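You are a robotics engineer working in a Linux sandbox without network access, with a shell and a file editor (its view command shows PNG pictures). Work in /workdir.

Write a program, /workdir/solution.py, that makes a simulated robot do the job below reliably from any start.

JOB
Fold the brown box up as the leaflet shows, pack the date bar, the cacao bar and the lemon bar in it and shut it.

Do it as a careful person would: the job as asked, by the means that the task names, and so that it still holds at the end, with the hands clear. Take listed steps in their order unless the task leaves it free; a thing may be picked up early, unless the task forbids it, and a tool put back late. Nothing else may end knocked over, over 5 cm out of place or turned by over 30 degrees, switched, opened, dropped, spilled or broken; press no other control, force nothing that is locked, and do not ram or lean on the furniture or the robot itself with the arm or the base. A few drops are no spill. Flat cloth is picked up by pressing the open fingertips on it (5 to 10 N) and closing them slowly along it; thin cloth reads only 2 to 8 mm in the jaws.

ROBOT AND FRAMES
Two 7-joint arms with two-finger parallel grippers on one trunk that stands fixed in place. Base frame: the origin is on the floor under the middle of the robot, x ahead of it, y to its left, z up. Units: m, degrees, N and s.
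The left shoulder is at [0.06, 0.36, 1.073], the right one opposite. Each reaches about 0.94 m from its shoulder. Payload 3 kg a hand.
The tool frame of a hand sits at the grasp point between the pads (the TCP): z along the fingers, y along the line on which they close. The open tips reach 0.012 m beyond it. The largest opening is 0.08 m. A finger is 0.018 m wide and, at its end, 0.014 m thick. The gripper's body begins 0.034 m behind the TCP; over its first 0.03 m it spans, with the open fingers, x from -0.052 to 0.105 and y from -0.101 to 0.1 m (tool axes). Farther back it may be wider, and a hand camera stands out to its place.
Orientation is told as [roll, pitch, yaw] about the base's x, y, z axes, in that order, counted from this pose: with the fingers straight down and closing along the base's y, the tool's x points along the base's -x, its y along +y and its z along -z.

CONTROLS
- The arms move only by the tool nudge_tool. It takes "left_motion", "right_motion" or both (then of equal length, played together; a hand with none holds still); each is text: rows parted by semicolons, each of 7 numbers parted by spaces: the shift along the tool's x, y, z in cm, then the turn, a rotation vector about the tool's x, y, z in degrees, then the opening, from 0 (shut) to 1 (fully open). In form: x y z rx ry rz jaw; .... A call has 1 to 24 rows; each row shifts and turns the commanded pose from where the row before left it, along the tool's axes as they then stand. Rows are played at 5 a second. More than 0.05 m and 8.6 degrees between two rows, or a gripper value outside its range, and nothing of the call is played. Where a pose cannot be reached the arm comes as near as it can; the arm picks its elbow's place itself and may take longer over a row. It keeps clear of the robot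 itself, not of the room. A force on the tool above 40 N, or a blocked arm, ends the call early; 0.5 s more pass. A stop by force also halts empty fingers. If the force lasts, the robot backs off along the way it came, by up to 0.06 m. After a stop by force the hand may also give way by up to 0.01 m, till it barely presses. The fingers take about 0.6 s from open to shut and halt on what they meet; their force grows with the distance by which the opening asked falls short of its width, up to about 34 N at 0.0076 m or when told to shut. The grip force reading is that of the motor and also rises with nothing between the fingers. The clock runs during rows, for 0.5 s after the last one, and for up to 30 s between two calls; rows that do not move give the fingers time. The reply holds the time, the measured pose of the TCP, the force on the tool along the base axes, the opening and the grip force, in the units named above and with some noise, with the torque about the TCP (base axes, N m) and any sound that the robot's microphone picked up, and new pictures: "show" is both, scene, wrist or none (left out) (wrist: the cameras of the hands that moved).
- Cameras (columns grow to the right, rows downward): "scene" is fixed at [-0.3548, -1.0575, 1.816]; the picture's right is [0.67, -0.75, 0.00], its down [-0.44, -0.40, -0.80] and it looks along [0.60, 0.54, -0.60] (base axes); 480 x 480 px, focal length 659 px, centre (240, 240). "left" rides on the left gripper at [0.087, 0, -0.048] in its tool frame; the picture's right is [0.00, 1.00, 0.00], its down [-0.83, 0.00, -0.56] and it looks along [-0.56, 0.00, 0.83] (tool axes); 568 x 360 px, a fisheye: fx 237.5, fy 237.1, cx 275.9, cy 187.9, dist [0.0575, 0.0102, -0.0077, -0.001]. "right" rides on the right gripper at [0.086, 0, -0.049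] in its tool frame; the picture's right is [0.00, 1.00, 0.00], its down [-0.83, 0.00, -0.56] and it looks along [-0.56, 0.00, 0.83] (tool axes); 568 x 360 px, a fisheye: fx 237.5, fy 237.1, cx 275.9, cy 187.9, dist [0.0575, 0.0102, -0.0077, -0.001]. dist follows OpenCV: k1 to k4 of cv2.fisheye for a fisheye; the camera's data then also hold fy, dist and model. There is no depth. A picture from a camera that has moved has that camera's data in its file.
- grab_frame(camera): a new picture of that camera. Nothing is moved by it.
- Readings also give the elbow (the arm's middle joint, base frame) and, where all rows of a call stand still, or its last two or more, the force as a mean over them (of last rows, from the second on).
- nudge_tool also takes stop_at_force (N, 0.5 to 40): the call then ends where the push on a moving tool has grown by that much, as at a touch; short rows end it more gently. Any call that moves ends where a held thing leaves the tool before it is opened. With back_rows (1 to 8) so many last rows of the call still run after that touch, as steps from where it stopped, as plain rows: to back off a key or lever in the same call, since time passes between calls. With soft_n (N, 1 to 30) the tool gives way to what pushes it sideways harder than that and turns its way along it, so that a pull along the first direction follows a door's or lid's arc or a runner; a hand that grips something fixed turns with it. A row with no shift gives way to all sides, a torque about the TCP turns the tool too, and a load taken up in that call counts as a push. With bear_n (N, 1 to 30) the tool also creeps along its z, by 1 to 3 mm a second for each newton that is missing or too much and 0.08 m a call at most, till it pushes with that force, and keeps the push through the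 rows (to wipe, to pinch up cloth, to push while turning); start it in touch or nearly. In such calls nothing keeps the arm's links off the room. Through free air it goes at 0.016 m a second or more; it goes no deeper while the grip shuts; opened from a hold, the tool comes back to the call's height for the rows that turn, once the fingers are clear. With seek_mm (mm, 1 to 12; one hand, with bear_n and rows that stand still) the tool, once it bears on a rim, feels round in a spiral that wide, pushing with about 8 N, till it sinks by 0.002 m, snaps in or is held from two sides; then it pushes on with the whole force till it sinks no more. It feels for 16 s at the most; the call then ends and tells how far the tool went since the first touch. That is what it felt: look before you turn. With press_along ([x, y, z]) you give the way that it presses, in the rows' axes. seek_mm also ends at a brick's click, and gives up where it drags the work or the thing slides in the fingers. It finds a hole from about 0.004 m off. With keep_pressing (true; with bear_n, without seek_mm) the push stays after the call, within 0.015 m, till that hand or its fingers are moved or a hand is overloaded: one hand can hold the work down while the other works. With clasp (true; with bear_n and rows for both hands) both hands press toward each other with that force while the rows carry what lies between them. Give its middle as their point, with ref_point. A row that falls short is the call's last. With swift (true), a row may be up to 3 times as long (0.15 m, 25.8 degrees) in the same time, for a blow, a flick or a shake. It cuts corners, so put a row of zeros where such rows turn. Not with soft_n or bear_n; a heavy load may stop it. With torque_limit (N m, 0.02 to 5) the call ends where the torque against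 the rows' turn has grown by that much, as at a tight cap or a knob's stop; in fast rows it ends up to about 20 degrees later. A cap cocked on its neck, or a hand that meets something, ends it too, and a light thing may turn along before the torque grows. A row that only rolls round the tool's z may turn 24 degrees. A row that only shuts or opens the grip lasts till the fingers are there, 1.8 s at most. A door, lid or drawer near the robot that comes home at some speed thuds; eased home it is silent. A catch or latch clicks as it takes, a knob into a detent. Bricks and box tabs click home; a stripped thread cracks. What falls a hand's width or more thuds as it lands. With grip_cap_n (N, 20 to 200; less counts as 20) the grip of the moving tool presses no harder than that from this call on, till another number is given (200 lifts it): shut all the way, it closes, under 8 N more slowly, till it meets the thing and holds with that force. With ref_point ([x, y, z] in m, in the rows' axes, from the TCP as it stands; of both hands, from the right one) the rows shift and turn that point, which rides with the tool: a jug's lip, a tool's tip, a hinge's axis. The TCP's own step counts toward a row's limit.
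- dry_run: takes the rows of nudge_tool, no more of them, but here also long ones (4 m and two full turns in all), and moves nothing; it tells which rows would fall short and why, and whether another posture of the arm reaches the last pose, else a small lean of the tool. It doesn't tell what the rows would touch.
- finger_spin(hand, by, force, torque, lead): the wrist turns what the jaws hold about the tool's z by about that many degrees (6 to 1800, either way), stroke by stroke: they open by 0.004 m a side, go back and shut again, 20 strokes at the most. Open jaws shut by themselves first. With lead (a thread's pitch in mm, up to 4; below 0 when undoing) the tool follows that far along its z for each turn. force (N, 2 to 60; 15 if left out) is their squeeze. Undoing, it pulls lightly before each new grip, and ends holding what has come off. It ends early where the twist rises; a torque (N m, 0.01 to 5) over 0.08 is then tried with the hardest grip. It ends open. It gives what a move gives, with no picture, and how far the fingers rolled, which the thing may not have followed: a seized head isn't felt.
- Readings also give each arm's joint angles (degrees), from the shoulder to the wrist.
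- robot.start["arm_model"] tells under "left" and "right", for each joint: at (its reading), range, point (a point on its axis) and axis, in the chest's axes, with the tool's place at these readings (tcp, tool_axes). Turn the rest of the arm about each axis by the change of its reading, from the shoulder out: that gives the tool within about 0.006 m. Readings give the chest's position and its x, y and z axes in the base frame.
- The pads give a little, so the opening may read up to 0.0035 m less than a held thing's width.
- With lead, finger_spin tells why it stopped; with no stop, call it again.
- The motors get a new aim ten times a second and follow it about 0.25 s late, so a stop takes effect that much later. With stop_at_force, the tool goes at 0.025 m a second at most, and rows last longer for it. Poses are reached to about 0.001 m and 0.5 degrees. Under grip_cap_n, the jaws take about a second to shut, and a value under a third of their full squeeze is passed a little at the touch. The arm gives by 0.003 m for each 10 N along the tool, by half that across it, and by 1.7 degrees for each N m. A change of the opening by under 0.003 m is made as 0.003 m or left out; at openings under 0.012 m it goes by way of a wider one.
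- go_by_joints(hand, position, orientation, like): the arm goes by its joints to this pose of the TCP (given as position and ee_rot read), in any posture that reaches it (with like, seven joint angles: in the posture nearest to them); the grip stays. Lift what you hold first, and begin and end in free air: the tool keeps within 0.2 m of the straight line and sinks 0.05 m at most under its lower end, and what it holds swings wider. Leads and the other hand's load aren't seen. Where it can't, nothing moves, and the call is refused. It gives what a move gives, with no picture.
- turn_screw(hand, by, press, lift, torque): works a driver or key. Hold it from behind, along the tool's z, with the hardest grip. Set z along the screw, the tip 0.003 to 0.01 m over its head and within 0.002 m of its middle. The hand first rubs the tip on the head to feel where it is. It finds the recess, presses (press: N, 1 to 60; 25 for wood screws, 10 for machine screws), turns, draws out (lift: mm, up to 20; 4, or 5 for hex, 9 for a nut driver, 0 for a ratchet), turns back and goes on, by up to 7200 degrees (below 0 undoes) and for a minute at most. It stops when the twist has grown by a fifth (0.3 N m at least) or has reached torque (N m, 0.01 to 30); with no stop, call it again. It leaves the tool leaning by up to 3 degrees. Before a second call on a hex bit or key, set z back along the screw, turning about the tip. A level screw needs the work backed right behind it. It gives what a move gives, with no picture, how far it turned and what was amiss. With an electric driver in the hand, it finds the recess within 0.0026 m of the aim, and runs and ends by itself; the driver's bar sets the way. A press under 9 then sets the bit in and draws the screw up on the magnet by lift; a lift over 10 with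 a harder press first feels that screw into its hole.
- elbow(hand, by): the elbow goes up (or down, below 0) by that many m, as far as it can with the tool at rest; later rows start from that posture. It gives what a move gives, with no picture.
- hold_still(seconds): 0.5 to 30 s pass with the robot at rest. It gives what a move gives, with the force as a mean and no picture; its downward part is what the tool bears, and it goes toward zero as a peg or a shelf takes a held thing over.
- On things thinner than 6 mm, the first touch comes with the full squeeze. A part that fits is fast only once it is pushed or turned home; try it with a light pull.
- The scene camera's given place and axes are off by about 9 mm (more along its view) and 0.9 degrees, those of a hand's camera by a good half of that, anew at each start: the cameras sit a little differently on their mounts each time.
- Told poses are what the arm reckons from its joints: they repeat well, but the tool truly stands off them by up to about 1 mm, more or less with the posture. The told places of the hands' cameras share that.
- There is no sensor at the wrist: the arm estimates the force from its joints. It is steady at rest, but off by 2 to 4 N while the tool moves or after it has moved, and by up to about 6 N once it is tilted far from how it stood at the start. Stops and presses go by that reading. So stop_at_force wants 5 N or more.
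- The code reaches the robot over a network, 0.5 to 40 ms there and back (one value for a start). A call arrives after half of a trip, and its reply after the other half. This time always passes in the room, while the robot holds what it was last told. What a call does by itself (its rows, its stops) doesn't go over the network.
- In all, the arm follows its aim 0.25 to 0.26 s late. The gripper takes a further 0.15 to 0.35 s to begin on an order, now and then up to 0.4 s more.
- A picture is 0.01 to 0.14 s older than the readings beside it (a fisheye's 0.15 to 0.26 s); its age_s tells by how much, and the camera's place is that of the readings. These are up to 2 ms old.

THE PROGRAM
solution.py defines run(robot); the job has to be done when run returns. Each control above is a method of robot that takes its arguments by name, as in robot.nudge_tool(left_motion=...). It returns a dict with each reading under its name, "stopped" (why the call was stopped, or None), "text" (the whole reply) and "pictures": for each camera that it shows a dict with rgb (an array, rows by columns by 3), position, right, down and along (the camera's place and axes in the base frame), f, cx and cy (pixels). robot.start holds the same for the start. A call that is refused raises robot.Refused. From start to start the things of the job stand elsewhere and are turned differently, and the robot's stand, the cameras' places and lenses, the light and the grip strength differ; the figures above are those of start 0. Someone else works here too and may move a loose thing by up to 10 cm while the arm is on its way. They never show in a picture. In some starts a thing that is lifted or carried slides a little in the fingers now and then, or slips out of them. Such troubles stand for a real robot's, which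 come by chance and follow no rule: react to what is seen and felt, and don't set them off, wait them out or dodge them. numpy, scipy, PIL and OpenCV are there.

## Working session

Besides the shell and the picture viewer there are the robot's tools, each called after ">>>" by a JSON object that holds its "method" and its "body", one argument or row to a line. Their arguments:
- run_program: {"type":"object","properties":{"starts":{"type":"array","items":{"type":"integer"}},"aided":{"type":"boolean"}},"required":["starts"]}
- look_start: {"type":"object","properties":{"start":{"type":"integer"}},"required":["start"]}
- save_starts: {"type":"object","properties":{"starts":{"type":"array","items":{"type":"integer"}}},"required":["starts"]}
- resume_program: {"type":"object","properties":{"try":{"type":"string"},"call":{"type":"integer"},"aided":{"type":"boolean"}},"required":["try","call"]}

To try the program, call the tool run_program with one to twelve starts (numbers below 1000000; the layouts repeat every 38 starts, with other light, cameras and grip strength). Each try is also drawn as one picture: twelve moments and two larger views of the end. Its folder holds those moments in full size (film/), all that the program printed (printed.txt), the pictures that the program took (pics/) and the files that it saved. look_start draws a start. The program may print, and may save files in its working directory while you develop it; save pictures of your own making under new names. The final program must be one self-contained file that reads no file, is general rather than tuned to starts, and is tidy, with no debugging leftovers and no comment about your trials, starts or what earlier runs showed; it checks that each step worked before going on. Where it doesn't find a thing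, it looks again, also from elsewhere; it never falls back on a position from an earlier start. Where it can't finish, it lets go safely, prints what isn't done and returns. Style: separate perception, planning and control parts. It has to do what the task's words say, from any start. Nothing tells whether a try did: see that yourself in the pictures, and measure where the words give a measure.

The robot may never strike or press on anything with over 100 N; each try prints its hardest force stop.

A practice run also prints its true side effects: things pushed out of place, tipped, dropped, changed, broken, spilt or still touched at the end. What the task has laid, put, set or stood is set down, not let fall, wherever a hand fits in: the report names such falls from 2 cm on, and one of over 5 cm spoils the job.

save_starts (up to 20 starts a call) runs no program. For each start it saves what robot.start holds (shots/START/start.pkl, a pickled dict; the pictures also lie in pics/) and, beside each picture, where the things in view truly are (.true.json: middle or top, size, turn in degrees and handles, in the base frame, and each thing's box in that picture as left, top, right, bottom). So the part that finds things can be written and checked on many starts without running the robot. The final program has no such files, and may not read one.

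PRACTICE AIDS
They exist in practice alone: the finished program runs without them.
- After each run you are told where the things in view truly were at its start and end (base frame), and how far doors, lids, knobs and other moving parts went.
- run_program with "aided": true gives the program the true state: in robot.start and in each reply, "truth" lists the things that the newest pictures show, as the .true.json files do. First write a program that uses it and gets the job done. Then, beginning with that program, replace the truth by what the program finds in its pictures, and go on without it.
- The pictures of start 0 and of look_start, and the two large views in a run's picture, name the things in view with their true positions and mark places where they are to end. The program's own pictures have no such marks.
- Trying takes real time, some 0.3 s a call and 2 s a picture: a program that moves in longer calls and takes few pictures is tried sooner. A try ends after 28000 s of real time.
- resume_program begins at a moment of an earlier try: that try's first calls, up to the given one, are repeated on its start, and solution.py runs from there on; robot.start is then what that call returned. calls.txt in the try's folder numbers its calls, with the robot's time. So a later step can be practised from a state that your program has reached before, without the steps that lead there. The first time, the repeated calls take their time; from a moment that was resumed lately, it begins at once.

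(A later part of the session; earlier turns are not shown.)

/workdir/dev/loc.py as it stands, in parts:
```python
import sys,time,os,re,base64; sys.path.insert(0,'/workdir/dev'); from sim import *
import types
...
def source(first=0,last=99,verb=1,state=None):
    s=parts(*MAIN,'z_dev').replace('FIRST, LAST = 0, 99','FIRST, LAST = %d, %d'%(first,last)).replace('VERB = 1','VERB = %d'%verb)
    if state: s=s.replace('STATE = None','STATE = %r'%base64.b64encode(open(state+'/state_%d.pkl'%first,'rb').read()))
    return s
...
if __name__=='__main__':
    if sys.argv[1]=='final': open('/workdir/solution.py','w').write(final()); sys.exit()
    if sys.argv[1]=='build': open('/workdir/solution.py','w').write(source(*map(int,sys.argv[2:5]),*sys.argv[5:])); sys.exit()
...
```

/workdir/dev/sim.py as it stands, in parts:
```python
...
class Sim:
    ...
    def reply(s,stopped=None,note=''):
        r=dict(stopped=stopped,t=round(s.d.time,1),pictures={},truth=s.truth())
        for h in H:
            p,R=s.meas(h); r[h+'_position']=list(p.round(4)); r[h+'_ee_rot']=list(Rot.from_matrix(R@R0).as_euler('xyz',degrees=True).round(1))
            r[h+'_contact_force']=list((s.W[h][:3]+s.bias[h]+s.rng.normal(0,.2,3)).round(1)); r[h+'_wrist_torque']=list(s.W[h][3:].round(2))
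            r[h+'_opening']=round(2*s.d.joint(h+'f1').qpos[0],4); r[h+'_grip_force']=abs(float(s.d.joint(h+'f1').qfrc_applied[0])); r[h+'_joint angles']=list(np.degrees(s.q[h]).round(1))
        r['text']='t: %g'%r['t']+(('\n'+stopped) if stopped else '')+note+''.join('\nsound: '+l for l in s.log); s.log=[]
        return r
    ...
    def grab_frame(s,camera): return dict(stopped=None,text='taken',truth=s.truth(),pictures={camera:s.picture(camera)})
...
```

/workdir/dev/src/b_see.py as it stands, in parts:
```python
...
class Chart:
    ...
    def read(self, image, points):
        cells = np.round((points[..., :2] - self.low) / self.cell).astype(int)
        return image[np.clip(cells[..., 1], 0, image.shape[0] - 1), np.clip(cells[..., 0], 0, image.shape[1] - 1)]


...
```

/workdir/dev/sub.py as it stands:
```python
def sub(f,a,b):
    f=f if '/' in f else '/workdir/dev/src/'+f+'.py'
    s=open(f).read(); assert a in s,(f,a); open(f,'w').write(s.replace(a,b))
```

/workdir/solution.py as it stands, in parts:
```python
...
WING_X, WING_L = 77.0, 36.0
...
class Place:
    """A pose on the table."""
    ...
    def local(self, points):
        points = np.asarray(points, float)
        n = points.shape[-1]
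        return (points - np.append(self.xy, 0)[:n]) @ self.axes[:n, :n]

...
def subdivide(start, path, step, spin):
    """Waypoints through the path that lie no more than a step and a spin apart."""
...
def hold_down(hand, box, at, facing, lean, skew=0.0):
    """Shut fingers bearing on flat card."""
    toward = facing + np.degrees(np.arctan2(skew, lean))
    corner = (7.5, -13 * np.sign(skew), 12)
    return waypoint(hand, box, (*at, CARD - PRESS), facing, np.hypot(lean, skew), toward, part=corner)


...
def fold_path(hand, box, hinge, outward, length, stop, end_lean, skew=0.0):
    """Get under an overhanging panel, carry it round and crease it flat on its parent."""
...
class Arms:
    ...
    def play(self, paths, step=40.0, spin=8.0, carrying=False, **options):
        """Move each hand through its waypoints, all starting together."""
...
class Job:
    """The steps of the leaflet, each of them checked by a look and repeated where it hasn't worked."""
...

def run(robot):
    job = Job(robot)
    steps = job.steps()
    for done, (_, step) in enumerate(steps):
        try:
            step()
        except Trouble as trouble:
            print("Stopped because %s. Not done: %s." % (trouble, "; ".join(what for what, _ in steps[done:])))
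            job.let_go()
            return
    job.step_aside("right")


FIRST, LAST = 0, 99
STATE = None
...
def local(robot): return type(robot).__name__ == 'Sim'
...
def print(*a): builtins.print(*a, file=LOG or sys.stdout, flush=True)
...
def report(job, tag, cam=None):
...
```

```bash
cd /workdir/runs; for s in 57 59 60 89; do echo "#### $s"; awk '/^== 6/,/^== 7/' 040_start$s/log.txt | cut -c1-230 | grep -v '^      \.' ; done
```

```text
#### 57
== 6 folding the lid's flap and wings t 396.8
gripped   t 404.2 | l e(-0.1 -0.3 0.3) F(0.6 -0.6 -0.9) w0.0 g26 | r e(1.4 -0.8 -0.5) F(0.8 0.5 1.3) w2.6 g36
carried   t 407.1 | l e(-0.1 -0.2 0.3) F(1.2 -1.2 1.3) w0.0 g26 | r e(0.5 -0.7 -0.5) F(1.2 0.2 -0.5) w2.6 g36
    LOOK t 414 (710.0, -201.5, -270.0 deg) err(0.0 -1.5 0.0)
entered   t 425.8 | l e(-1.3 0.1 -0.4) F(-0.6 -2.7 -0.3) w0.0 g25 | r e(-0.2 -0.5 6.4) F(-5.2 -0.6 19.0) w0.0 g28
lifted    t 427.5 | l e(-1.2 -0.1 -0.6) F(-2.9 -0.9 -6.3) w0.0 g26 | r e(1.8 -0.6 6.2) F(-0.4 0.0 16.8) w0.0 g28
over      t 428.9 | l e(-1.4 -0.6 1.4) F(-3.8 -1.6 -0.8) w0.0 g26 | r e(2.5 -0.6 6.4) F(2.0 0.7 16.1) w0.0 g28
    LOOK t 440 (712.1, -203.8, -271.0 deg) err(0.1 -1.8 -0.0)
entered   t 450.8 | l e(-1.5 -0.1 0.2) F(1.1 1.6 -0.3) w0.0 g26 | r e(-0.3 0.2 9.0) F(-6.3 -0.4 23.7) w0.0 g27
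lifted    t 452.6 | l e(-0.8 0.7 -0.4) F(1.4 3.9 -5.9) w0.0 g26 | r e(0.6 -0.3 9.3) F(-4.5 -1.3 24.1) w0.0 g28
  > stopped in row 5 (right hand): the force on the tool passed its limit at 40 N (the readings are from after the stop); the commanded pose is now the measured one
  > HALT stopped in row 5 (right hand): the force on the tool passed its limit at 40 N (the readings are from after the stop); the commanded pose is now the measured one
    LOOK t 470 (716.3, -210.2, -264.9 deg) err(0.3 -1.2 0.1) rw=45/58/57
gripped   t 477.8 | l e(0.0 -0.3 0.0) F(1.3 -0.8 0.5) w0.0 g26 | r e(-0.1 -0.8 -0.7) F(0.7 0.1 0.2) w2.6 g35
carried   t 478.7 | l e(0.1 -0.5 0.0) F(1.2 -0.7 0.6) w0.0 g26 | r e(-0.4 -1.6 -0.8) F(0.6 1.3 0.3) w2.6 g36
    LOOK t 486 (708.2, -201.7, -269.6 deg) err(0.2 -0.7 0.4) rw=45/58/57
entered   t 495.5 | l e(0.0 0.3 1.2) F(0.3 0.4 -0.8) w0.0 g26 | r e(0.5 0.3 9.0) F(-6.8 -0.2 24.6) w0.0 g28
lifted    t 497.2 | l e(-0.6 0.6 0.9) F(0.9 3.0 -2.5) w0.0 g26 | r e(0.6 0.3 9.0) F(-6.5 -0.5 24.2) w0.0 g28
over      t 499.4 | l e(2.0 3.7 7.9) F(-1.1 14.3 14.2) w0.0 g25 | r e(1.3 -0.7 8.7) F(-2.8 -2.0 22.3) w0.0 g28
    LOOK t 509 (708.7, -202.0, -269.4 deg) err(0.7 -2.0 -0.4)
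entered   t 518.7 | l e(1.1 -0.2 9.1) F(-2.9 1.9 17.0) w0.0 g26 | r e(-0.6 -1.2 0.1) F(2.0 -0.2 -0.3) w0.0 g26
lifted    t 520.4 | l e(3.0 1.1 9.2) F(-0.3 4.2 16.4) w0.0 g26 | r e(-0.5 -3.1 -0.2) F(0.8 -5.4 -0.3) w0.0 g26
over      t 522.7 | l e(2.9 1.2 9.9) F(-0.2 5.3 16.9) w0.0 g26 | r e(0.9 -8.3 5.2) F(-2.0 -15.7 16.8) w0.0 g26
    LOOK t 534 (710.0, -203.3, -270.2 deg) err(1.0 -1.3 -0.2)
== 7 raising the back wall t 534.4
#### 59
== 6 folding the lid's flap and wings t 374.9
gripped   t 382.4 | l e(0.4 -0.1 0.3) F(0.4 -1.2 0.7) w0.0 g18 | r e(-0.1 0.7 0.0) F(1.7 -0.1 1.5) w2.6 g24
carried   t 385.1 | l e(0.4 -0.3 0.4) F(0.3 -0.8 0.8) w0.0 g18 | r e(-0.3 -0.4 0.1) F(-0.3 -0.2 1.3) w2.6 g24
    LOOK t 392 (708.9, -199.9, -270.5 deg) err(-0.1 0.1 -0.5)
entered   t 403.4 | l e(-0.5 0.9 -1.0) F(-0.1 1.7 2.4) w0.0 g18 | r e(0.2 -0.4 6.4) F(-4.7 -0.8 20.1) w0.0 g17
lifted    t 405.1 | l e(-1.4 1.3 -1.4) F(-3.9 1.9 -1.6) w0.0 g17 | r e(1.7 -0.3 6.2) F(-1.2 -1.0 18.8) w0.0 g18
over      t 406.4 | l e(-1.5 0.1 0.7) F(-3.8 0.3 1.6) w0.0 g17 | r e(2.3 -0.2 6.4) F(1.0 -1.0 17.3) w0.0 g18
    LOOK t 418 (710.3, -201.8, -271.3 deg) err(-0.7 0.2 -0.3)
entered   t 428.1 | l e(-1.2 0.4 0.3) F(-0.4 0.7 0.3) w0.0 g18 | r e(0.1 -0.2 9.0) F(-6.4 -1.6 24.5) w0.0 g18
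lifted    t 429.9 | l e(-0.3 2.7 0.1) F(0.2 5.7 -1.5) w0.0 g18 | r e(1.2 -1.1 9.0) F(-4.5 -4.3 24.6) w0.0 g18
over      t 432.3 | l e(1.7 3.8 7.7) F(-1.5 13.1 14.8) w0.0 g17 | r e(1.6 -1.3 9.0) F(-2.7 -5.1 23.1) w0.0 g18
    LOOK t 442 (711.8, -201.7, -271.2 deg) err(0.8 0.3 -0.2)
entered   t 453.1 | l e(1.5 -1.1 9.1) F(-4.3 2.1 17.1) w0.0 g17 | r e(-0.6 0.2 1.3) F(1.8 -0.6 -0.1) w0.0 g18
lifted    t 454.8 | l e(2.8 -0.0 10.0) F(-2.0 4.0 17.3) w0.0 g17 | r e(-1.0 -1.2 0.4) F(1.1 -5.3 -2.6) w0.0 g18
  > stopped in row 5 (left hand): the force on the tool passed its limit at 40 N (the readings are from after the stop); the commanded pose is now the measured one
  > HALT stopped in row 5 (left hand): the force on the tool passed its limit at 40 N (the readings are from after the stop); the commanded pose is now the measured one
    LOOK t 478 (719.2, -196.0, -277.7 deg) err(0.2 0.0 0.3) lw=45/61/None
gripped   t 485.7 | l e(0.9 -0.4 0.0) F(-0.1 -0.4 1.4) w0.0 g0 | r e(0.2 -0.4 0.1) F(1.4 -0.2 0.3) w2.6 g24
carried   t 486.6 | l e(1.0 -0.5 -0.1) F(-0.1 -0.2 1.2) w0.0 g0 | r e(-0.4 -0.4 0.1) F(1.4 0.3 0.3) w2.6 g24
    LOOK t 494 (711.3, -200.1, -270.0 deg) err(1.3 -0.1 0.0) lw=45/61/None
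entered   t 505.3 | l e(0.2 -0.9 9.2) F(-3.7 3.1 17.3) w0.0 g0 | r e(-0.5 -0.0 0.9) F(2.4 -0.6 0.1) w0.0 g19
lifted    t 507.0 | l e(0.3 -0.9 9.2) F(-4.0 3.5 17.4) w0.0 g0 | r e(0.2 -0.1 0.1) F(1.7 -1.4 -1.0) w0.0 g19
over      t 510.1 | l e(0.8 -0.7 9.8) F(-2.6 2.4 18.3) w0.0 g0 | r e(-0.3 -6.4 6.4) F(-4.0 -14.1 18.3) w0.0 g19
    LOOK t 522 (712.3, -200.6, -270.2 deg) err(1.3 0.4 -0.2)
== 7 raising the back wall t 521.9
#### 60
== 6 folding the lid's flap and wings t 394.1
gripped   t 401.9 | l e(0.0 0.1 0.2) F(0.3 0.9 -0.7) w0.0 g31 | r e(0.3 -0.3 1.0) F(-1.4 0.5 2.0) w2.6 g43
carried   t 404.7 | l e(0.0 -0.1 0.2) F(-0.2 0.5 -1.9) w0.0 g31 | r e(0.9 -0.7 1.0) F(-2.3 0.3 2.8) w2.6 g43
    LOOK t 412 (711.4, -212.9, 89.7 deg) err(-0.6 -0.9 -0.3)
entered   t 423.1 | l e(-0.8 -0.2 0.6) F(-1.9 -0.5 -2.5) w0.0 g31 | r e(-0.5 -0.1 6.6) F(-9.4 -0.8 22.5) w0.0 g31
lifted    t 425.0 | l e(-0.1 0.8 -0.3) F(-2.4 0.9 -6.4) w0.0 g31 | r e(0.4 -0.1 6.4) F(-6.5 -0.3 21.1) w0.0 g31
over      t 426.3 | l e(-1.1 -1.0 2.9) F(-5.0 -2.2 -1.1) w0.0 g31 | r e(1.5 -0.3 6.5) F(-1.8 1.4 19.9) w0.0 g32
    LOOK t 438 (712.7, -215.9, 88.7 deg) err(-0.3 -0.9 -0.3)
entered   t 448.5 | l e(-1.2 -1.6 -0.0) F(0.3 1.2 -0.8) w0.0 g31 | r e(0.0 0.7 9.1) F(-9.0 -1.7 26.7) w0.0 g33
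lifted    t 450.3 | l e(-0.4 0.3 -0.5) F(1.2 4.7 -3.9) w0.0 g31 | r e(1.0 -0.3 9.3) F(-8.0 -2.1 27.6) w0.0 g33
  > stopped in row 5 (right hand): the force on the tool passed its limit at 40 N (the readings are from after the stop); the commanded pose is now the measured one
  > HALT stopped in row 5 (right hand): the force on the tool passed its limit at 40 N (the readings are from after the stop); the commanded pose is now the measured one
    LOOK t 468 (719.3, -224.4, 94.3 deg) err(0.3 -0.4 0.3) rw=45/51/49
gripped   t 475.2 | l e(0.3 -0.7 0.2) F(0.4 -0.3 0.9) w0.0 g31 | r e(-0.2 0.2 0.1) F(-1.7 0.0 2.0) w2.6 g43
carried   t 476.1 | l e(0.3 -1.1 0.3) F(0.3 -0.8 0.8) w0.0 g31 | r e(-0.6 -0.6 -0.1) F(-2.4 -0.5 1.5) w2.6 g43
    LOOK t 484 (709.3, -211.8, 89.7 deg) err(0.3 -0.8 -0.3) rw=45/52/49
entered   t 494.1 | l e(0.4 -0.5 0.7) F(-0.8 0.4 -1.2) w0.0 g31 | r e(0.4 -0.2 9.1) F(-8.2 -2.1 27.0) w0.0 g30
lifted    t 495.8 | l e(0.7 -0.1 1.3) F(-0.7 2.9 -2.7) w0.0 g31 | r e(0.5 -0.2 9.1) F(-7.6 -1.8 26.1) w0.0 g30
over      t 498.0 | l e(2.2 2.1 7.9) F(-3.8 8.8 12.2) w0.0 g31 | r e(1.2 -1.1 8.9) F(-5.5 -3.8 25.5) w0.0 g30
    LOOK t 508 (709.3, -212.3, 89.9 deg) err(0.3 -1.3 -0.1)
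entered   t 517.5 | l e(1.7 -1.0 9.2) F(-3.8 4.0 14.5) w0.0 g31 | r e(-1.1 -0.1 -0.3) F(-2.8 -1.9 1.8) w0.0 g29
lifted    t 519.3 | l e(2.6 -0.2 9.2) F(-2.5 6.5 15.3) w0.0 g31 | r e(-1.1 -0.9 -0.4) F(-2.0 -4.8 0.4) w0.0 g30
over      t 521.5 | l e(2.5 0.3 10.0) F(-3.8 7.7 17.0) w0.0 g31 | r e(0.1 -6.4 5.9) F(-8.5 -16.6 19.2) w0.0 g29
    LOOK t 534 (711.1, -214.8, 89.0 deg) err(0.1 -0.8 0.0)
== 7 raising the back wall t 533.5
#### 89
== 6 folding the lid's flap and wings t 387.4
gripped   t 395.1 | l e(0.1 -0.1 -0.1) F(-0.5 0.5 -1.0) w0.0 g27 | r e(0.6 -0.6 0.3) F(-2.7 0.0 1.1) w2.6 g37
carried   t 398.0 | l e(0.0 -0.1 -0.1) F(-0.9 0.2 -1.4) w0.0 g27 | r e(0.4 -0.5 -0.1) F(-5.5 -0.7 4.8) w2.6 g37
    LOOK t 405 (711.2, -266.0, 89.6 deg) err(-0.8 0.0 -0.4)
entered   t 416.3 | l e(-0.1 -0.0 -0.1) F(1.1 -0.8 0.4) w0.0 g27 | r e(0.2 0.1 6.6) F(-8.7 -2.8 20.8) w0.0 g26
lifted    t 418.0 | l e(-0.3 0.9 -0.6) F(-1.9 2.2 -5.1) w0.0 g27 | r e(1.0 0.4 6.4) F(-6.5 -0.8 18.8) w0.0 g27
over      t 419.3 | l e(-1.5 -0.9 2.5) F(-4.5 -0.3 0.9) w0.0 g27 | r e(2.2 0.2 6.5) F(-4.0 -1.1 20.5) w0.0 g26
    LOOK t 431 (713.6, -268.4, 88.5 deg) err(-0.4 -0.4 0.5)
entered   t 441.4 | l e(-0.9 0.8 0.6) F(1.1 2.7 1.8) w0.0 g27 | r e(-0.5 -0.1 9.0) F(-7.8 1.4 24.6) w0.0 g29
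lifted    t 443.1 | l e(0.2 2.2 0.3) F(-0.9 6.4 -1.0) w0.0 g27 | r e(-0.1 -0.5 9.0) F(-8.3 -0.4 26.1) w0.0 g29
  > stopped in row 5 (right hand): the force on the tool passed its limit at 40 N (the readings are from after the stop); the commanded pose is now the measured one
  > HALT stopped in row 5 (right hand): the force on the tool passed its limit at 40 N (the readings are from after the stop); the commanded pose is now the measured one
    LOOK t 466 (718.8, -275.0, 93.0 deg) err(-0.2 0.0 0.0) rw=45/57/55
gripped   t 472.9 | l e(0.0 -0.3 -0.3) F(1.2 0.8 0.7) w0.0 g28 | r e(-0.1 -0.7 -0.2) F(-3.8 -0.4 1.9) w2.6 g37
carried   t 473.8 | l e(0.2 -0.7 -0.2) F(0.9 0.8 1.0) w0.0 g26 | r e(-0.1 -0.5 -0.1) F(-2.1 -1.0 0.1) w2.6 g37
    LOOK t 481 (710.1, -265.3, 89.8 deg) err(0.1 -0.3 -0.2) rw=45/58/55
entered   t 490.8 | l e(-0.1 -1.0 -0.4) F(0.8 0.3 2.3) w0.0 g27 | r e(-0.8 -0.3 9.1) F(-10.6 1.4 24.8) w0.0 g29
lifted    t 492.5 | l e(-0.5 -0.3 -0.3) F(0.1 2.7 -0.2) w0.0 g27 | r e(-0.7 -0.3 9.1) F(-10.1 0.9 24.2) w0.0 g28
over      t 494.9 | l e(1.6 1.0 8.3) F(-0.2 9.6 12.8) w0.0 g26 | r e(0.7 -1.5 9.0) F(-6.3 -1.2 22.5) w0.0 g29
    LOOK t 506 (711.1, -265.2, 90.2 deg) err(0.1 -0.2 0.2)
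entered   t 515.8 | l e(1.1 -1.7 9.4) F(-4.6 5.7 15.5) w0.0 g27 | r e(-1.0 -1.2 -0.2) F(-2.7 1.0 0.5) w0.0 g28
lifted    t 517.5 | l e(2.3 -0.4 9.2) F(-0.8 3.9 16.5) w0.0 g27 | r e(-0.6 -2.2 -0.6) F(-3.9 -4.7 -2.0) w0.0 g28
over      t 519.6 | l e(2.1 -0.2 9.6) F(-0.4 4.9 16.4) w0.0 g28 | r e(0.7 -8.7 6.3) F(-7.2 -14.6 14.6) w0.0 g28
    LOOK t 530 (712.6, -267.5, 89.3 deg) err(1.6 -0.5 0.3)
== 7 raising the back wall t 529.9
```

```bash
cd /workdir/runs; ls 040_start57; ls 040_start57/pics | wc -l; awk '$0 ~ /t ?=? ?(44[0-9]|45[0-9])\./' 040_start57/calls.txt | cut -c1-600 | head -20; head -3 040_start57/calls.txt | cut -c1-300
```

```text
calls.txt
film
film.png
joints.txt
log.txt
pics
printed.txt
solution.py
state_0.pkl
state_1.pkl
state_10.pkl
state_2.pkl
state_3.pkl
state_4.pkl
state_5.pkl
state_6.pkl
state_7.pkl
state_8.pkl
state_9.pkl
82
1 2.1 s nudge_tool
2 3.0 s nudge_tool
3 5.2 s nudge_tool
```

```bash
cd /workdir/runs; awk '$2>395 && $2<458' 040_start57/calls.txt | tr '\n' ';'; echo; ls 040_start57/pics | tail -40 | tr '\n' ' '; cat /tmp/j.py
```

```text
198 395.1 s nudge_tool;199 396.8 s nudge_tool;200 396.9 s grab_frame;201 400.5 s nudge_tool;202 401.4 s nudge_tool;203 404.2 s nudge_tool;204 407.1 s nudge_tool;205 409.6 s nudge_tool;206 413.4 s nudge_tool;207 414.3 s nudge_tool;208 414.4 s grab_frame;209 418.2 s nudge_tool;210 419.6 s nudge_tool;211 422.1 s nudge_tool;212 423.4 s nudge_tool;213 425.8 s nudge_tool;214 427.5 s nudge_tool;215 428.9 s nudge_tool;216 430.2 s nudge_tool;217 430.9 s nudge_tool;218 434.3 s nudge_tool;219 435.2 s nudge_tool;220 439.5 s nudge_tool;221 440.5 s nudge_tool;222 440.5 s grab_frame;223 442.7 s nudge_tool;224 444.0 s nudge_tool;225 447.1 s nudge_tool;226 448.5 s nudge_tool;227 450.8 s nudge_tool;228 452.6 s nudge_tool;229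 454.3 s nudge_tool;230 455.9 s nudge_tool;231 457.2 s nudge_tool;
204_right.json 204_right.png 239_right.json 239_right.png 247_right.json 247_right.png 263_right.json 263_right.png 282_right.json 282_right.png 290_right.json 290_right.png 305_right.json 305_right.png 320_right.json 320_right.png 329_right.json 329_right.png 344_right.json 344_right.png 349_left.json 349_left.png 352_left.json 352_left.png 355_left.json 355_left.png 366_left.json 366_left.png 394_right.json 394_right.png 406_left.json 406_left.png 434_right.json 434_right.png 439_left.json 439_left.png 460_right.json 460_right.png 483_right.json 483_right.png import sys,numpy as np
run,t0,t1=sys.argv[1],float(sys.argv[2]),float(sys.argv[3])
for l in open(f'/workdir/runs/{run}/joints.txt'):
    v=np.array(l.split(),float)
    if t0<=v[0]<=t1: print('%.1f'%v[0],'L',' '.join('%4.0f'%x for x in v[1:8]),'| R',' '.join('%4.0f'%x for x in v[8:15]),'|',' '.join('%3.0f'%x for x in v[15:]))
```

```bash
cd /workdir/dev; cp -r src src_v11; cat > probe.py <<'E'
import sys; sys.path.insert(0,'/workdir/dev')
from loc import *
s=source(0,99,1)
s+='''
def run(robot):
    job=Job(robot); arms=job.arms; box=Place(712.1,-203.8,-271.0); side=1
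    enter,lift,over,leave=fold_path("left", box, (side * WING_X, 214), 90 - 90 * side, WING_L, 180, 25)
    arms.aim={"left":lift[-1],"right":hold_down("right", box, (-50 * side, 160), 90 + 90 * side, 14)}
    rows=subdivide(lift[-1],over,12,8)
    robot.grab_frame(camera="left"); robot.grab_frame(camera="right")
    for i,w in enumerate(rows[:6]):
        try: arms.play({"left":[w]},12)
        except Halt as e: print("HALT",e)
        report(job,"row%d"%i); print(np.round(box.local(w[:3]),1), arms.reply["left_wrist_torque"], arms.reply["right_wrist_torque"])
        T=robot.grab_frame(camera="right").get("truth",[]); print([(t["name"],t.get("now"),t.get("centre"),t.get("yaw")) for t in T if t["name"] in ("brown box","brown box right lid wing","brown box lid","brown box back wall")])
        robot.grab_frame(camera="left")
'''
open('/workdir/solution.py','w').write(s)
E
python3 probe.py
```

```text
(no output)
```

>>> {"method": "resume_program", "body": {
  "try": "040_start57",
  "call": 228,
  "aided": true
}}

```text
start 57: the program ran to its end; ended at 458 s after 20 calls; force stops 0; side effects: bar box lid is still touched; bar box right dust is still touched; picture: runs/041_start57/film.png
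truly, at the start (base frame, m): brown box middle [0.642, -0.173, 0.741], turned -177.0 degrees; date bar middle [0.815, 0.136, 0.749], turned -36.0 degrees; brown box inside top [0.642, -0.175, 0.743], turned -177.0 degrees; cacao bar middle [0.638, 0.212, 0.749], turned 73.0 degrees; lemon bar middle [0.629, 0.1, 0.749], turned -161.0 degrees; pothos cutting middle [0.669, 0.285, 0.824], turned -20.0 degrees; pothos cutting middle [0.723, 0.285, 0.824], turned 20.0 degrees; brown box right back ear middle [0.544, -0.271, 0.741], turned to 0.0 degrees (shut 90.0, open 0.0); brown box back wall middle [0.647, -0.266, 0.741], turned to -0.0 degrees (shut 90.0, open 0.0); brown box right side middle [0.539, -0.179, 0.741], turned to 0.0 degrees (shut 90.0, open 0.0); glass tube middle [0.669, 0.375, 0.813], turned -90.0 degrees; pothos cutting middle [0.777, 0.285, 0.824], turned -5.0 degrees; brown box right lid wing middle [0.559, -0.362, 0.741], turned to 0.0 degrees (shut 90.0, open 0.0); brown box lid middle [0.651, -0.354, 0.741], turned to 0.0 degrees (shut 90.0, open 0.0); glass tube middle [0.723, 0.375, 0.813], turned -90.0 degrees; brown box left back ear middle [0.749, -0.26, 0.741], turned to 0.0 degrees (shut 90.0, open 0.0)
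truly, at the end (base frame, m): brown box middle [0.729, -0.216, 0.742], turned 101.0 degrees; date bar middle [0.815, 0.136, 0.749], turned -36.0 degrees; brown box inside top [0.728, -0.216, 0.743], turned 101.0 degrees; cacao bar middle [0.638, 0.212, 0.749], turned 73.0 degrees; lemon bar middle [0.629, 0.1, 0.749], turned -161.0 degrees; brown box lid middle [0.551, -0.251, 0.741], turned to -0.1 degrees (shut 90.0, open 0.0); brown box right lid wing middle [0.531, -0.161, 0.748], turned to 22.6 degrees (shut 90.0, open 0.0); brown box lid flap middle [0.478, -0.266, 0.756], turned to 60.5 degrees (shut 90.0, open 0.0); brown box back wall middle [0.638, -0.234, 0.742], turned to 0.0 degrees (shut 90.0, open 0.0); brown box left lid wing middle [0.567, -0.343, 0.742], turned to 1.4 degrees (shut 90.0, open 0.0); brown box right back ear middle [0.652, -0.173, 0.763], turned to 92.0 degrees (shut 90.0, open 0.0); brown box left back ear middle [0.674, -0.286, 0.763], turned to 90.8 degrees (shut 90.0, open 0.0); brown box right side middle [0.713, -0.136, 0.763], turned to 89.8 degrees (shut 90.0, open 0.0); brown box left side middle [0.745, -0.296, 0.763], turned to 88.9 degrees (shut 90.0, open 0.0); brown box inner wall middle [0.793, -0.204, 0.764], turned to 93.1 degrees (shut 90.0, open 0.0); brown box wall top middle [0.796, -0.203, 0.785], turned to 86.0 degrees (shut 90.0, open 0.0)
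truly, parts that move: brown box right back ear turns from 90 (shut) to 0 (open) degrees: 0 at the start, -0.1 to 172 on the way, 92 at the end; brown box back wall turns from 90 (shut) to 0 (open) degrees: -0 at the start, -1.3 to 0.5 on the way, 0 at the end; brown box right side turns from 90 (shut) to 0 (open) degrees: 0 at the start, 0 to 132.7 on the way, 89.8 at the end; brown box right lid wing turns from 90 (shut) to 0 (open) degrees: 0 at the start, 0 to 92.3 on the way, 22.6 at the end; brown box lid turns from 90 (shut) to 0 (open) degrees: 0 at the start, -0.7 to 0.3 on the way, -0.1 at the end; brown box left back ear turns from 90 (shut) to 0 (open) degrees: 0 at the start, -5.4 to 172 on the way, 90.8 at the end; brown box front wall turns from 90 (shut) to 0 (open) degrees: -0 at the start, -0 to 92.6 on the way, 89.3 at the end; brown box right front ear turns from 90 (shut) to 0 (open) degrees: -0 at the start, -0.1 to 172 on the way, 89.5 at the end
row0      t 453.5 | l e(-0.7 1.7 -0.7) F(1.4 5.1 -5.6) w0.0 g26 | r e(0.5 -0.6 10.2) F(-6.1 -2.1 26.5) w0.0 g27
[ 97.7 214.   36.4] [0.16, 0.08, -0.38] [0.01, 0.16, -0.09]
[('brown box', None, [0.713, -0.203, 0.746], 89.0), ('brown box right lid wing', 70.0, [0.531, -0.118, 0.765], None), ('brown box lid', 0.1, [0.532, -0.2, 0.745], None), ('brown box back wall', -0.3, [0.62, -0.201, 0.746], None)]
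row1      t 454.3 | l e(-0.6 2.4 -0.9) F(0.7 5.5 -0.7) w0.0 g26 | r e(0.6 -0.7 9.1) F(0.0 -1.2 10.0) w0.0 g28
[ 89.3 214.   37.5] [-0.03, 0.03, -0.31] [-0.03, 0.08, -0.02]
[('brown box', None, [0.718, -0.209, 0.742], 94.0), ('brown box lid', 0.2, [0.537, -0.223, 0.741], None), ('brown box right lid wing', 44.3, [0.528, -0.135, 0.753], None), ('brown box back wall', -0.0, [0.625, -0.216, 0.742], None)]
row2      t 455.6 | l e(0.4 2.7 0.5) F(0.5 4.4 2.7) w0.0 g26 | r e(1.0 -1.2 9.4) F(1.6 -1.6 2.0) w0.0 g0
[ 80.9 214.   36.3] [0.04, 0.11, -0.2] [0.13, 0.09, 0.0]
[('brown box', None, [0.721, -0.209, 0.742], 94.0), ('brown box lid', -0.1, [0.54, -0.223, 0.741], None), ('brown box right lid wing', 48.9, [0.531, -0.136, 0.754], None), ('brown box back wall', -0.0, [0.628, -0.217, 0.742], None)]
row3      t 456.5 | l e(0.1 3.9 1.2) F(-0.9 6.2 6.1) w0.0 g26 | r e(1.3 -1.4 9.6) F(2.2 -1.8 4.0) w0.0 g0
[ 73.2 214.   32.8] [0.02, 0.06, -0.17] [0.04, 0.13, 0.07]
[('brown box', None, [0.723, -0.212, 0.742], 96.0), ('brown box lid', -0.7, [0.543, -0.231, 0.742], None), ('brown box right lid wing', 42.2, [0.531, -0.143, 0.752], None), ('brown box back wall', -0.0, [0.631, -0.222, 0.742], None)]
row4      t 457.3 | l e(0.2 3.8 0.2) F(-0.1 5.6 5.3) w0.0 g26 | r e(1.2 -1.5 9.6) F(2.5 -2.2 3.6) w0.0 g0
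[ 64.3 214.   29.8] [0.1, 0.16, -0.01] [0.01, 0.18, 0.04]
[('brown box', None, [0.727, -0.215, 0.742], 99.0), ('brown box lid', -0.3, [0.548, -0.242, 0.742], None), ('brown box right lid wing', 32.9, [0.531, -0.153, 0.75], None), ('brown box back wall', 0.0, [0.635, -0.229, 0.742], None)]
row5      t 458.1 | l e(-0.8 3.6 -0.6) F(-0.2 5.8 3.5) w0.0 g26 | r e(1.1 -1.5 9.5) F(2.8 -1.7 3.7) w0.0 g0
[ 56.9 214.   25.3] [0.05, 0.28, 0.14] [-0.05, 0.23, 0.07]
[('brown box', None, [0.729, -0.216, 0.742], 101.0), ('brown box lid', -0.1, [0.551, -0.251, 0.741], None), ('brown box right lid wing', 22.6, [0.531, -0.161, 0.748], None), ('brown box back wall', 0.0, [0.638, -0.234, 0.742], None)]
```

```bash
cd /workdir/dev; cat /tmp/l.sh; python3 -c "
from sub import sub
sub('e_job', '(-50 * side, 160), 90 + 90 * side, 14)', '(-22 * side, 162), 90 + 90 * side, 18)')
"; export OMP_NUM_THREADS=1; W=200 timeout 560 bash /tmp/l.sh 1 6 6 "verb=1"
```

```text
cd /workdir; python3 dev/loc.py "$@" 2>&1 | sed 's/np.float64//g' | cut -c1-${W:-260}
== 6 folding the lid's flap and wings t 710.3
gripped   t 716.4 | l e(-0.2 0.2 -0.2) F(1.4 -0.3 0.9) w-1.6 g19 | r e(-0.2 0.0 -0.1) F(0.5 0.9 2.3) w3.0 g32
         {'right_pad1_1|right_side': 14.1, 'right_pad1_2|right_side': 17.9, 'right_pad-1_1|right_side': 17.8, 'right_pad-1_2|right_side': 14.1, 'left_front_ear|wall_top': 1.6}
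carried   t 718.9 | l e(-0.2 0.2 -0.2) F(1.7 0.1 1.1) w-1.6 g19 | r e(-0.6 -0.0 -0.5) F(-0.9 -0.6 0.8) w3.0 g32
         {'right_pad1_1|right_side': 13.4, 'right_pad1_2|right_side': 18.4, 'right_pad-1_1|right_side': 18.6, 'right_pad-1_2|right_side': 13.5, 'left_front_ear|wall_top': 1.6}
    LOOK t 725 (705.6, -200.9, 90.0 deg) err(-0.2 0.1 0.0) lbe=92/92/86 rbe=92/92/87
      . GOAL lid (707.0, -200.0, 90.0 deg) ; areas [0.] ; share 1.00
entered   t 736.1 | l e(-0.1 -0.4 0.2) F(-0.8 0.4 0.2) w-1.6 g19 | r e(0.4 0.2 8.8) F(-3.0 -0.5 16.0) w-1.6 g19
         {'right_front_ear|wall_top': 1.6, 'left_front_ear|wall_top': 1.6, 'lid|right_finger1': 15.5}
lifted    t 737.8 | l e(-2.7 0.8 -1.7) F(-4.6 1.4 -1.8) w-1.6 g19 | r e(2.0 0.3 8.8) F(-0.8 -0.4 15.5) w-1.6 g19
         {'right_front_ear|wall_top': 1.6, 'left_front_ear|wall_top': 1.6, 'lid|right_finger1': 14.7, 'left_finger-1|lid_flap': 4.3}
over      t 739.1 | l e(-3.5 0.2 -0.1) F(-6.5 2.3 1.1) w-1.5 g19 | r e(2.8 0.1 8.8) F(0.7 -0.3 15.2) w-1.6 g19
         {'right_front_ear|wall_top': 1.6, 'left_front_ear|wall_top': 1.6, 'lid|right_finger1': 14.4, 'left_finger1|lid_flap': 5.8}
    LOOK t 750 (711.0, -203.3, 89.1 deg) err(-0.0 0.2 0.0) lbe=92/92/86 rbe=92/92/87 f=61/57/56
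      . areas [   0. -330.] ; share 1.00
entered   t 760.4 | l e(0.0 -0.2 -0.0) F(-0.3 1.3 0.2) w-1.6 g19 | r e(0.2 0.1 9.2) F(-3.5 -1.0 17.3) w-1.5 g19
         {'right_front_ear|wall_top': 1.6, 'left_front_ear|wall_top': 1.6, 'lid|right_finger1': 17.0}
lifted    t 762.1 | l e(-0.3 2.4 -0.6) F(-0.6 4.8 -1.1) w-1.6 g19 | r e(0.4 0.0 9.3) F(-3.2 -1.1 17.8) w-1.5 g19
         {'right_front_ear|wall_top': 1.6, 'left_front_ear|wall_top': 1.6, 'lid|right_finger1': 16.9, 'left_finger1|right_lid_wing': 2.7, 'left_finger-1|right_lid_wing': 0.9}
over      t 764.2 | l e(1.5 2.4 5.2) F(-0.2 7.2 9.3) w-1.6 g19 | r e(0.7 -0.1 9.3) F(-2.8 -1.4 17.4) w-1.5 g19
         {'right_front_ear|wall_top': 1.6, 'left_front_ear|wall_top': 1.6, 'lid|right_finger1': 16.9, 'left_finger1|right_lid_wing': 5.5, 'left_finger-1|right_lid_wing': 3.2}
    LOOK t 774 (711.2, -203.8, 89.1 deg) err(-0.0 -0.5 -0.1) lbe=92/92/86 rbe=92/92/87 f=61/56/55
      . GOAL lid (707.0, -200.0, 90.0 deg) ; areas [    0. -2613. -2544.] ; share 1.00
entered   t 783.1 | l e(0.5 -0.8 9.2) F(-3.4 3.4 13.7) w-1.5 g19 | r e(-0.4 -0.0 -0.3) F(0.2 -1.2 -0.3) w-1.6 g19
         {'right_front_ear|wall_top': 1.6, 'left_front_ear|wall_top': 1.6, 'left_finger-1|lid': 13.2}
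lifted    t 784.8 | l e(0.6 -1.0 9.2) F(-3.3 3.0 13.5) w-1.5 g19 | r e(-1.2 -1.9 -1.0) F(-1.0 -3.6 -1.9) w-1.5 g19
         {'right_front_ear|wall_top': 1.6, 'left_front_ear|wall_top': 1.6, 'left_finger-1|lid': 13.1, 'left_lid_wing|right_finger1': 3.4}
over      t 786.9 | l e(0.8 -1.0 9.3) F(-3.3 2.9 13.0) w-1.6 g19 | r e(0.8 -4.4 5.1) F(-1.1 -8.9 11.4) w-1.5 g19
         {'right_front_ear|wall_top': 1.6, 'left_front_ear|wall_top': 1.6, 'left_finger1|lid': 10.2, 'left_finger-1|lid': 2.8, 'left_lid_wing|right_finger1': 10.6}
    LOOK t 797 (711.1, -203.5, 89.1 deg) err(-0.2 0.1 0.0) lbe=92/92/86 rbe=92/92/87 f=61/57/55
      . GOAL lid (707.0, -200.0, 90.0 deg) ; areas [    0. -2556. -2538.] ; share 1.00
   -- hand gap (17, 763.9, 'left_block', 'right_block') arm gap (35, 763.7, (6, 4), '41,46,9,104,42,14,-84', '-7,33,21,133,28,13,-106') touch {} maxF 17
sim t 797 real 13 {'rs': 89, 'ls': 89, 'rfe': 90, 'lfe': 90, 'rbe': 87, 'lbe': 86, 'fw': 90, 'wt': 90, 'iw': 90, 'bw': 0, 'l': 0, 'rw': 89, 'lw': 90, 'f': 55}
```

```bash
cd /workdir/dev; export OMP_NUM_THREADS=1; for v in "(-50 * side, 160), 90 + 90 * side, 14)" "(-28 * side, 160), 90 + 90 * side, 20)"; do python3 - "$v" <<'E'
import re,sys
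s=open('src/e_job.py').read()
s=re.sub(r'\(-\d+ \* side, 16\d\), 90 \+ 90 \* side, \d+\)',sys.argv[1],s); open('src/e_job.py','w').write(s)
E
W=200 timeout 280 bash /tmp/l.sh 1 6 6 "verb=0" | tail -2 | head -1; done; grep -n "side, 16" src/e_job.py; python3 loc.py build 6 6 1 /workdir/runs/040_start57
```

```text
   -- hand gap (32, 763.5, 'left_block', 'right_block') arm gap (49, 763.3, (6, 4), '41,46,9,104,43,14,-84', '-5,32,16,134,21,13,-101') touch {} maxF 19
   -- hand gap (22, 763.7, 'left_block', 'right_block') arm gap (44, 763.5, (6, 4), '41,46,9,104,42,14,-84', '-9,33,22,132,32,14,-111') touch {} maxF 18
312:            self.fold(worker, path, hold_down(other(worker), box, (-28 * side, 160), 90 + 90 * side, 20))
```

>>> {"method": "resume_program", "body": {
  "try": "040_start57",
  "call": 200,
  "aided": true
}}

```text
start 57: the program ran to its end; ended at 492 s after 50 calls; force stops 0; side effects: none; picture: runs/042_start57/film.png
truly, at the start (base frame, m): brown box middle [0.642, -0.173, 0.741], turned -177.0 degrees; date bar middle [0.815, 0.136, 0.749], turned -36.0 degrees; brown box inside top [0.642, -0.175, 0.743], turned -177.0 degrees; cacao bar middle [0.638, 0.212, 0.749], turned 73.0 degrees; lemon bar middle [0.629, 0.1, 0.749], turned -161.0 degrees; pothos cutting middle [0.669, 0.285, 0.824], turned -20.0 degrees; pothos cutting middle [0.723, 0.285, 0.824], turned 20.0 degrees; brown box right back ear middle [0.544, -0.271, 0.741], turned to 0.0 degrees (shut 90.0, open 0.0); brown box back wall middle [0.647, -0.266, 0.741], turned to -0.0 degrees (shut 90.0, open 0.0); brown box right side middle [0.539, -0.179, 0.741], turned to 0.0 degrees (shut 90.0, open 0.0); glass tube middle [0.669, 0.375, 0.813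], turned -90.0 degrees; pothos cutting middle [0.777, 0.285, 0.824], turned -5.0 degrees; brown box right lid wing middle [0.559, -0.362, 0.741], turned to 0.0 degrees (shut 90.0, open 0.0); brown box lid middle [0.651, -0.354, 0.741], turned to 0.0 degrees (shut 90.0, open 0.0); glass tube middle [0.723, 0.375, 0.813], turned -90.0 degrees; brown box left back ear middle [0.749, -0.26, 0.741], turned to 0.0 degrees (shut 90.0, open 0.0)
truly, at the end (base frame, m): brown box middle [0.713, -0.203, 0.742], turned 89.0 degrees; date bar middle [0.815, 0.136, 0.749], turned -36.0 degrees; brown box inside top [0.712, -0.203, 0.743], turned 89.0 degrees; cacao bar middle [0.638, 0.212, 0.749], turned 73.0 degrees; lemon bar middle [0.629, 0.1, 0.749], turned -161.0 degrees; brown box right back ear middle [0.647, -0.145, 0.763], turned to 92.0 degrees (shut 90.0, open 0.0); brown box right side middle [0.715, -0.122, 0.763], turned to 89.8 degrees (shut 90.0, open 0.0); brown box right lid wing middle [0.531, -0.122, 0.758], turned to 88.7 degrees (shut 90.0, open 0.0); brown box back wall middle [0.62, -0.201, 0.742], turned to -0.0 degrees (shut 90.0, open 0.0); brown box left back ear middle [0.644, -0.259, 0.763], turned to 90.8 degrees (shut 90.0, open 0.0); pothos cutting middle [0.669, 0.285, 0.824], turned -20.0 degrees; brown box wall top middle [0.782, -0.205, 0.785], turned to 86.0 degrees (shut 90.0, open 0.0); brown box lid middle [0.532, -0.199, 0.741], turned to 0.0 degrees (shut 90.0, open 0.0); brown box right front ear middle [0.783, -0.15, 0.763], turned to 89.5 degrees (shut 90.0, open 0.0); brown box inner wall middle [0.778, -0.205, 0.764], turned to 93.1 degrees (shut 90.0, open 0.0); brown box left side middle [0.712, -0.285, 0.763], turned to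 88.9 degrees (shut 90.0, open 0.0)
truly, parts that move: brown box right back ear turns from 90 (shut) to 0 (open) degrees: 0 at the start, -0.1 to 172 on the way, 92 at the end; brown box back wall turns from 90 (shut) to 0 (open) degrees: -0 at the start, -1.3 to 0.5 on the way, -0 at the end; brown box right side turns from 90 (shut) to 0 (open) degrees: 0 at the start, 0 to 132.7 on the way, 89.8 at the end; brown box right lid wing turns from 90 (shut) to 0 (open) degrees: 0 at the start, 0 to 172 on the way, 88.7 at the end; brown box lid turns from 90 (shut) to 0 (open) degrees: 0 at the start, -1.5 to 0.6 on the way, 0 at the end; brown box left back ear turns from 90 (shut) to 0 (open) degrees: 0 at the start, -5.4 to 172 on the way, 90.8 at the end; brown box front wall turns from 90 (shut) to 0 (open) degrees: -0 at the start, -0 to 92.6 on the way, 89.3 at the end; brown box right front ear turns from 90 (shut) to 0 (open) degrees: -0 at the start, -0.1 to 172 on the way, 89.5 at the end
```

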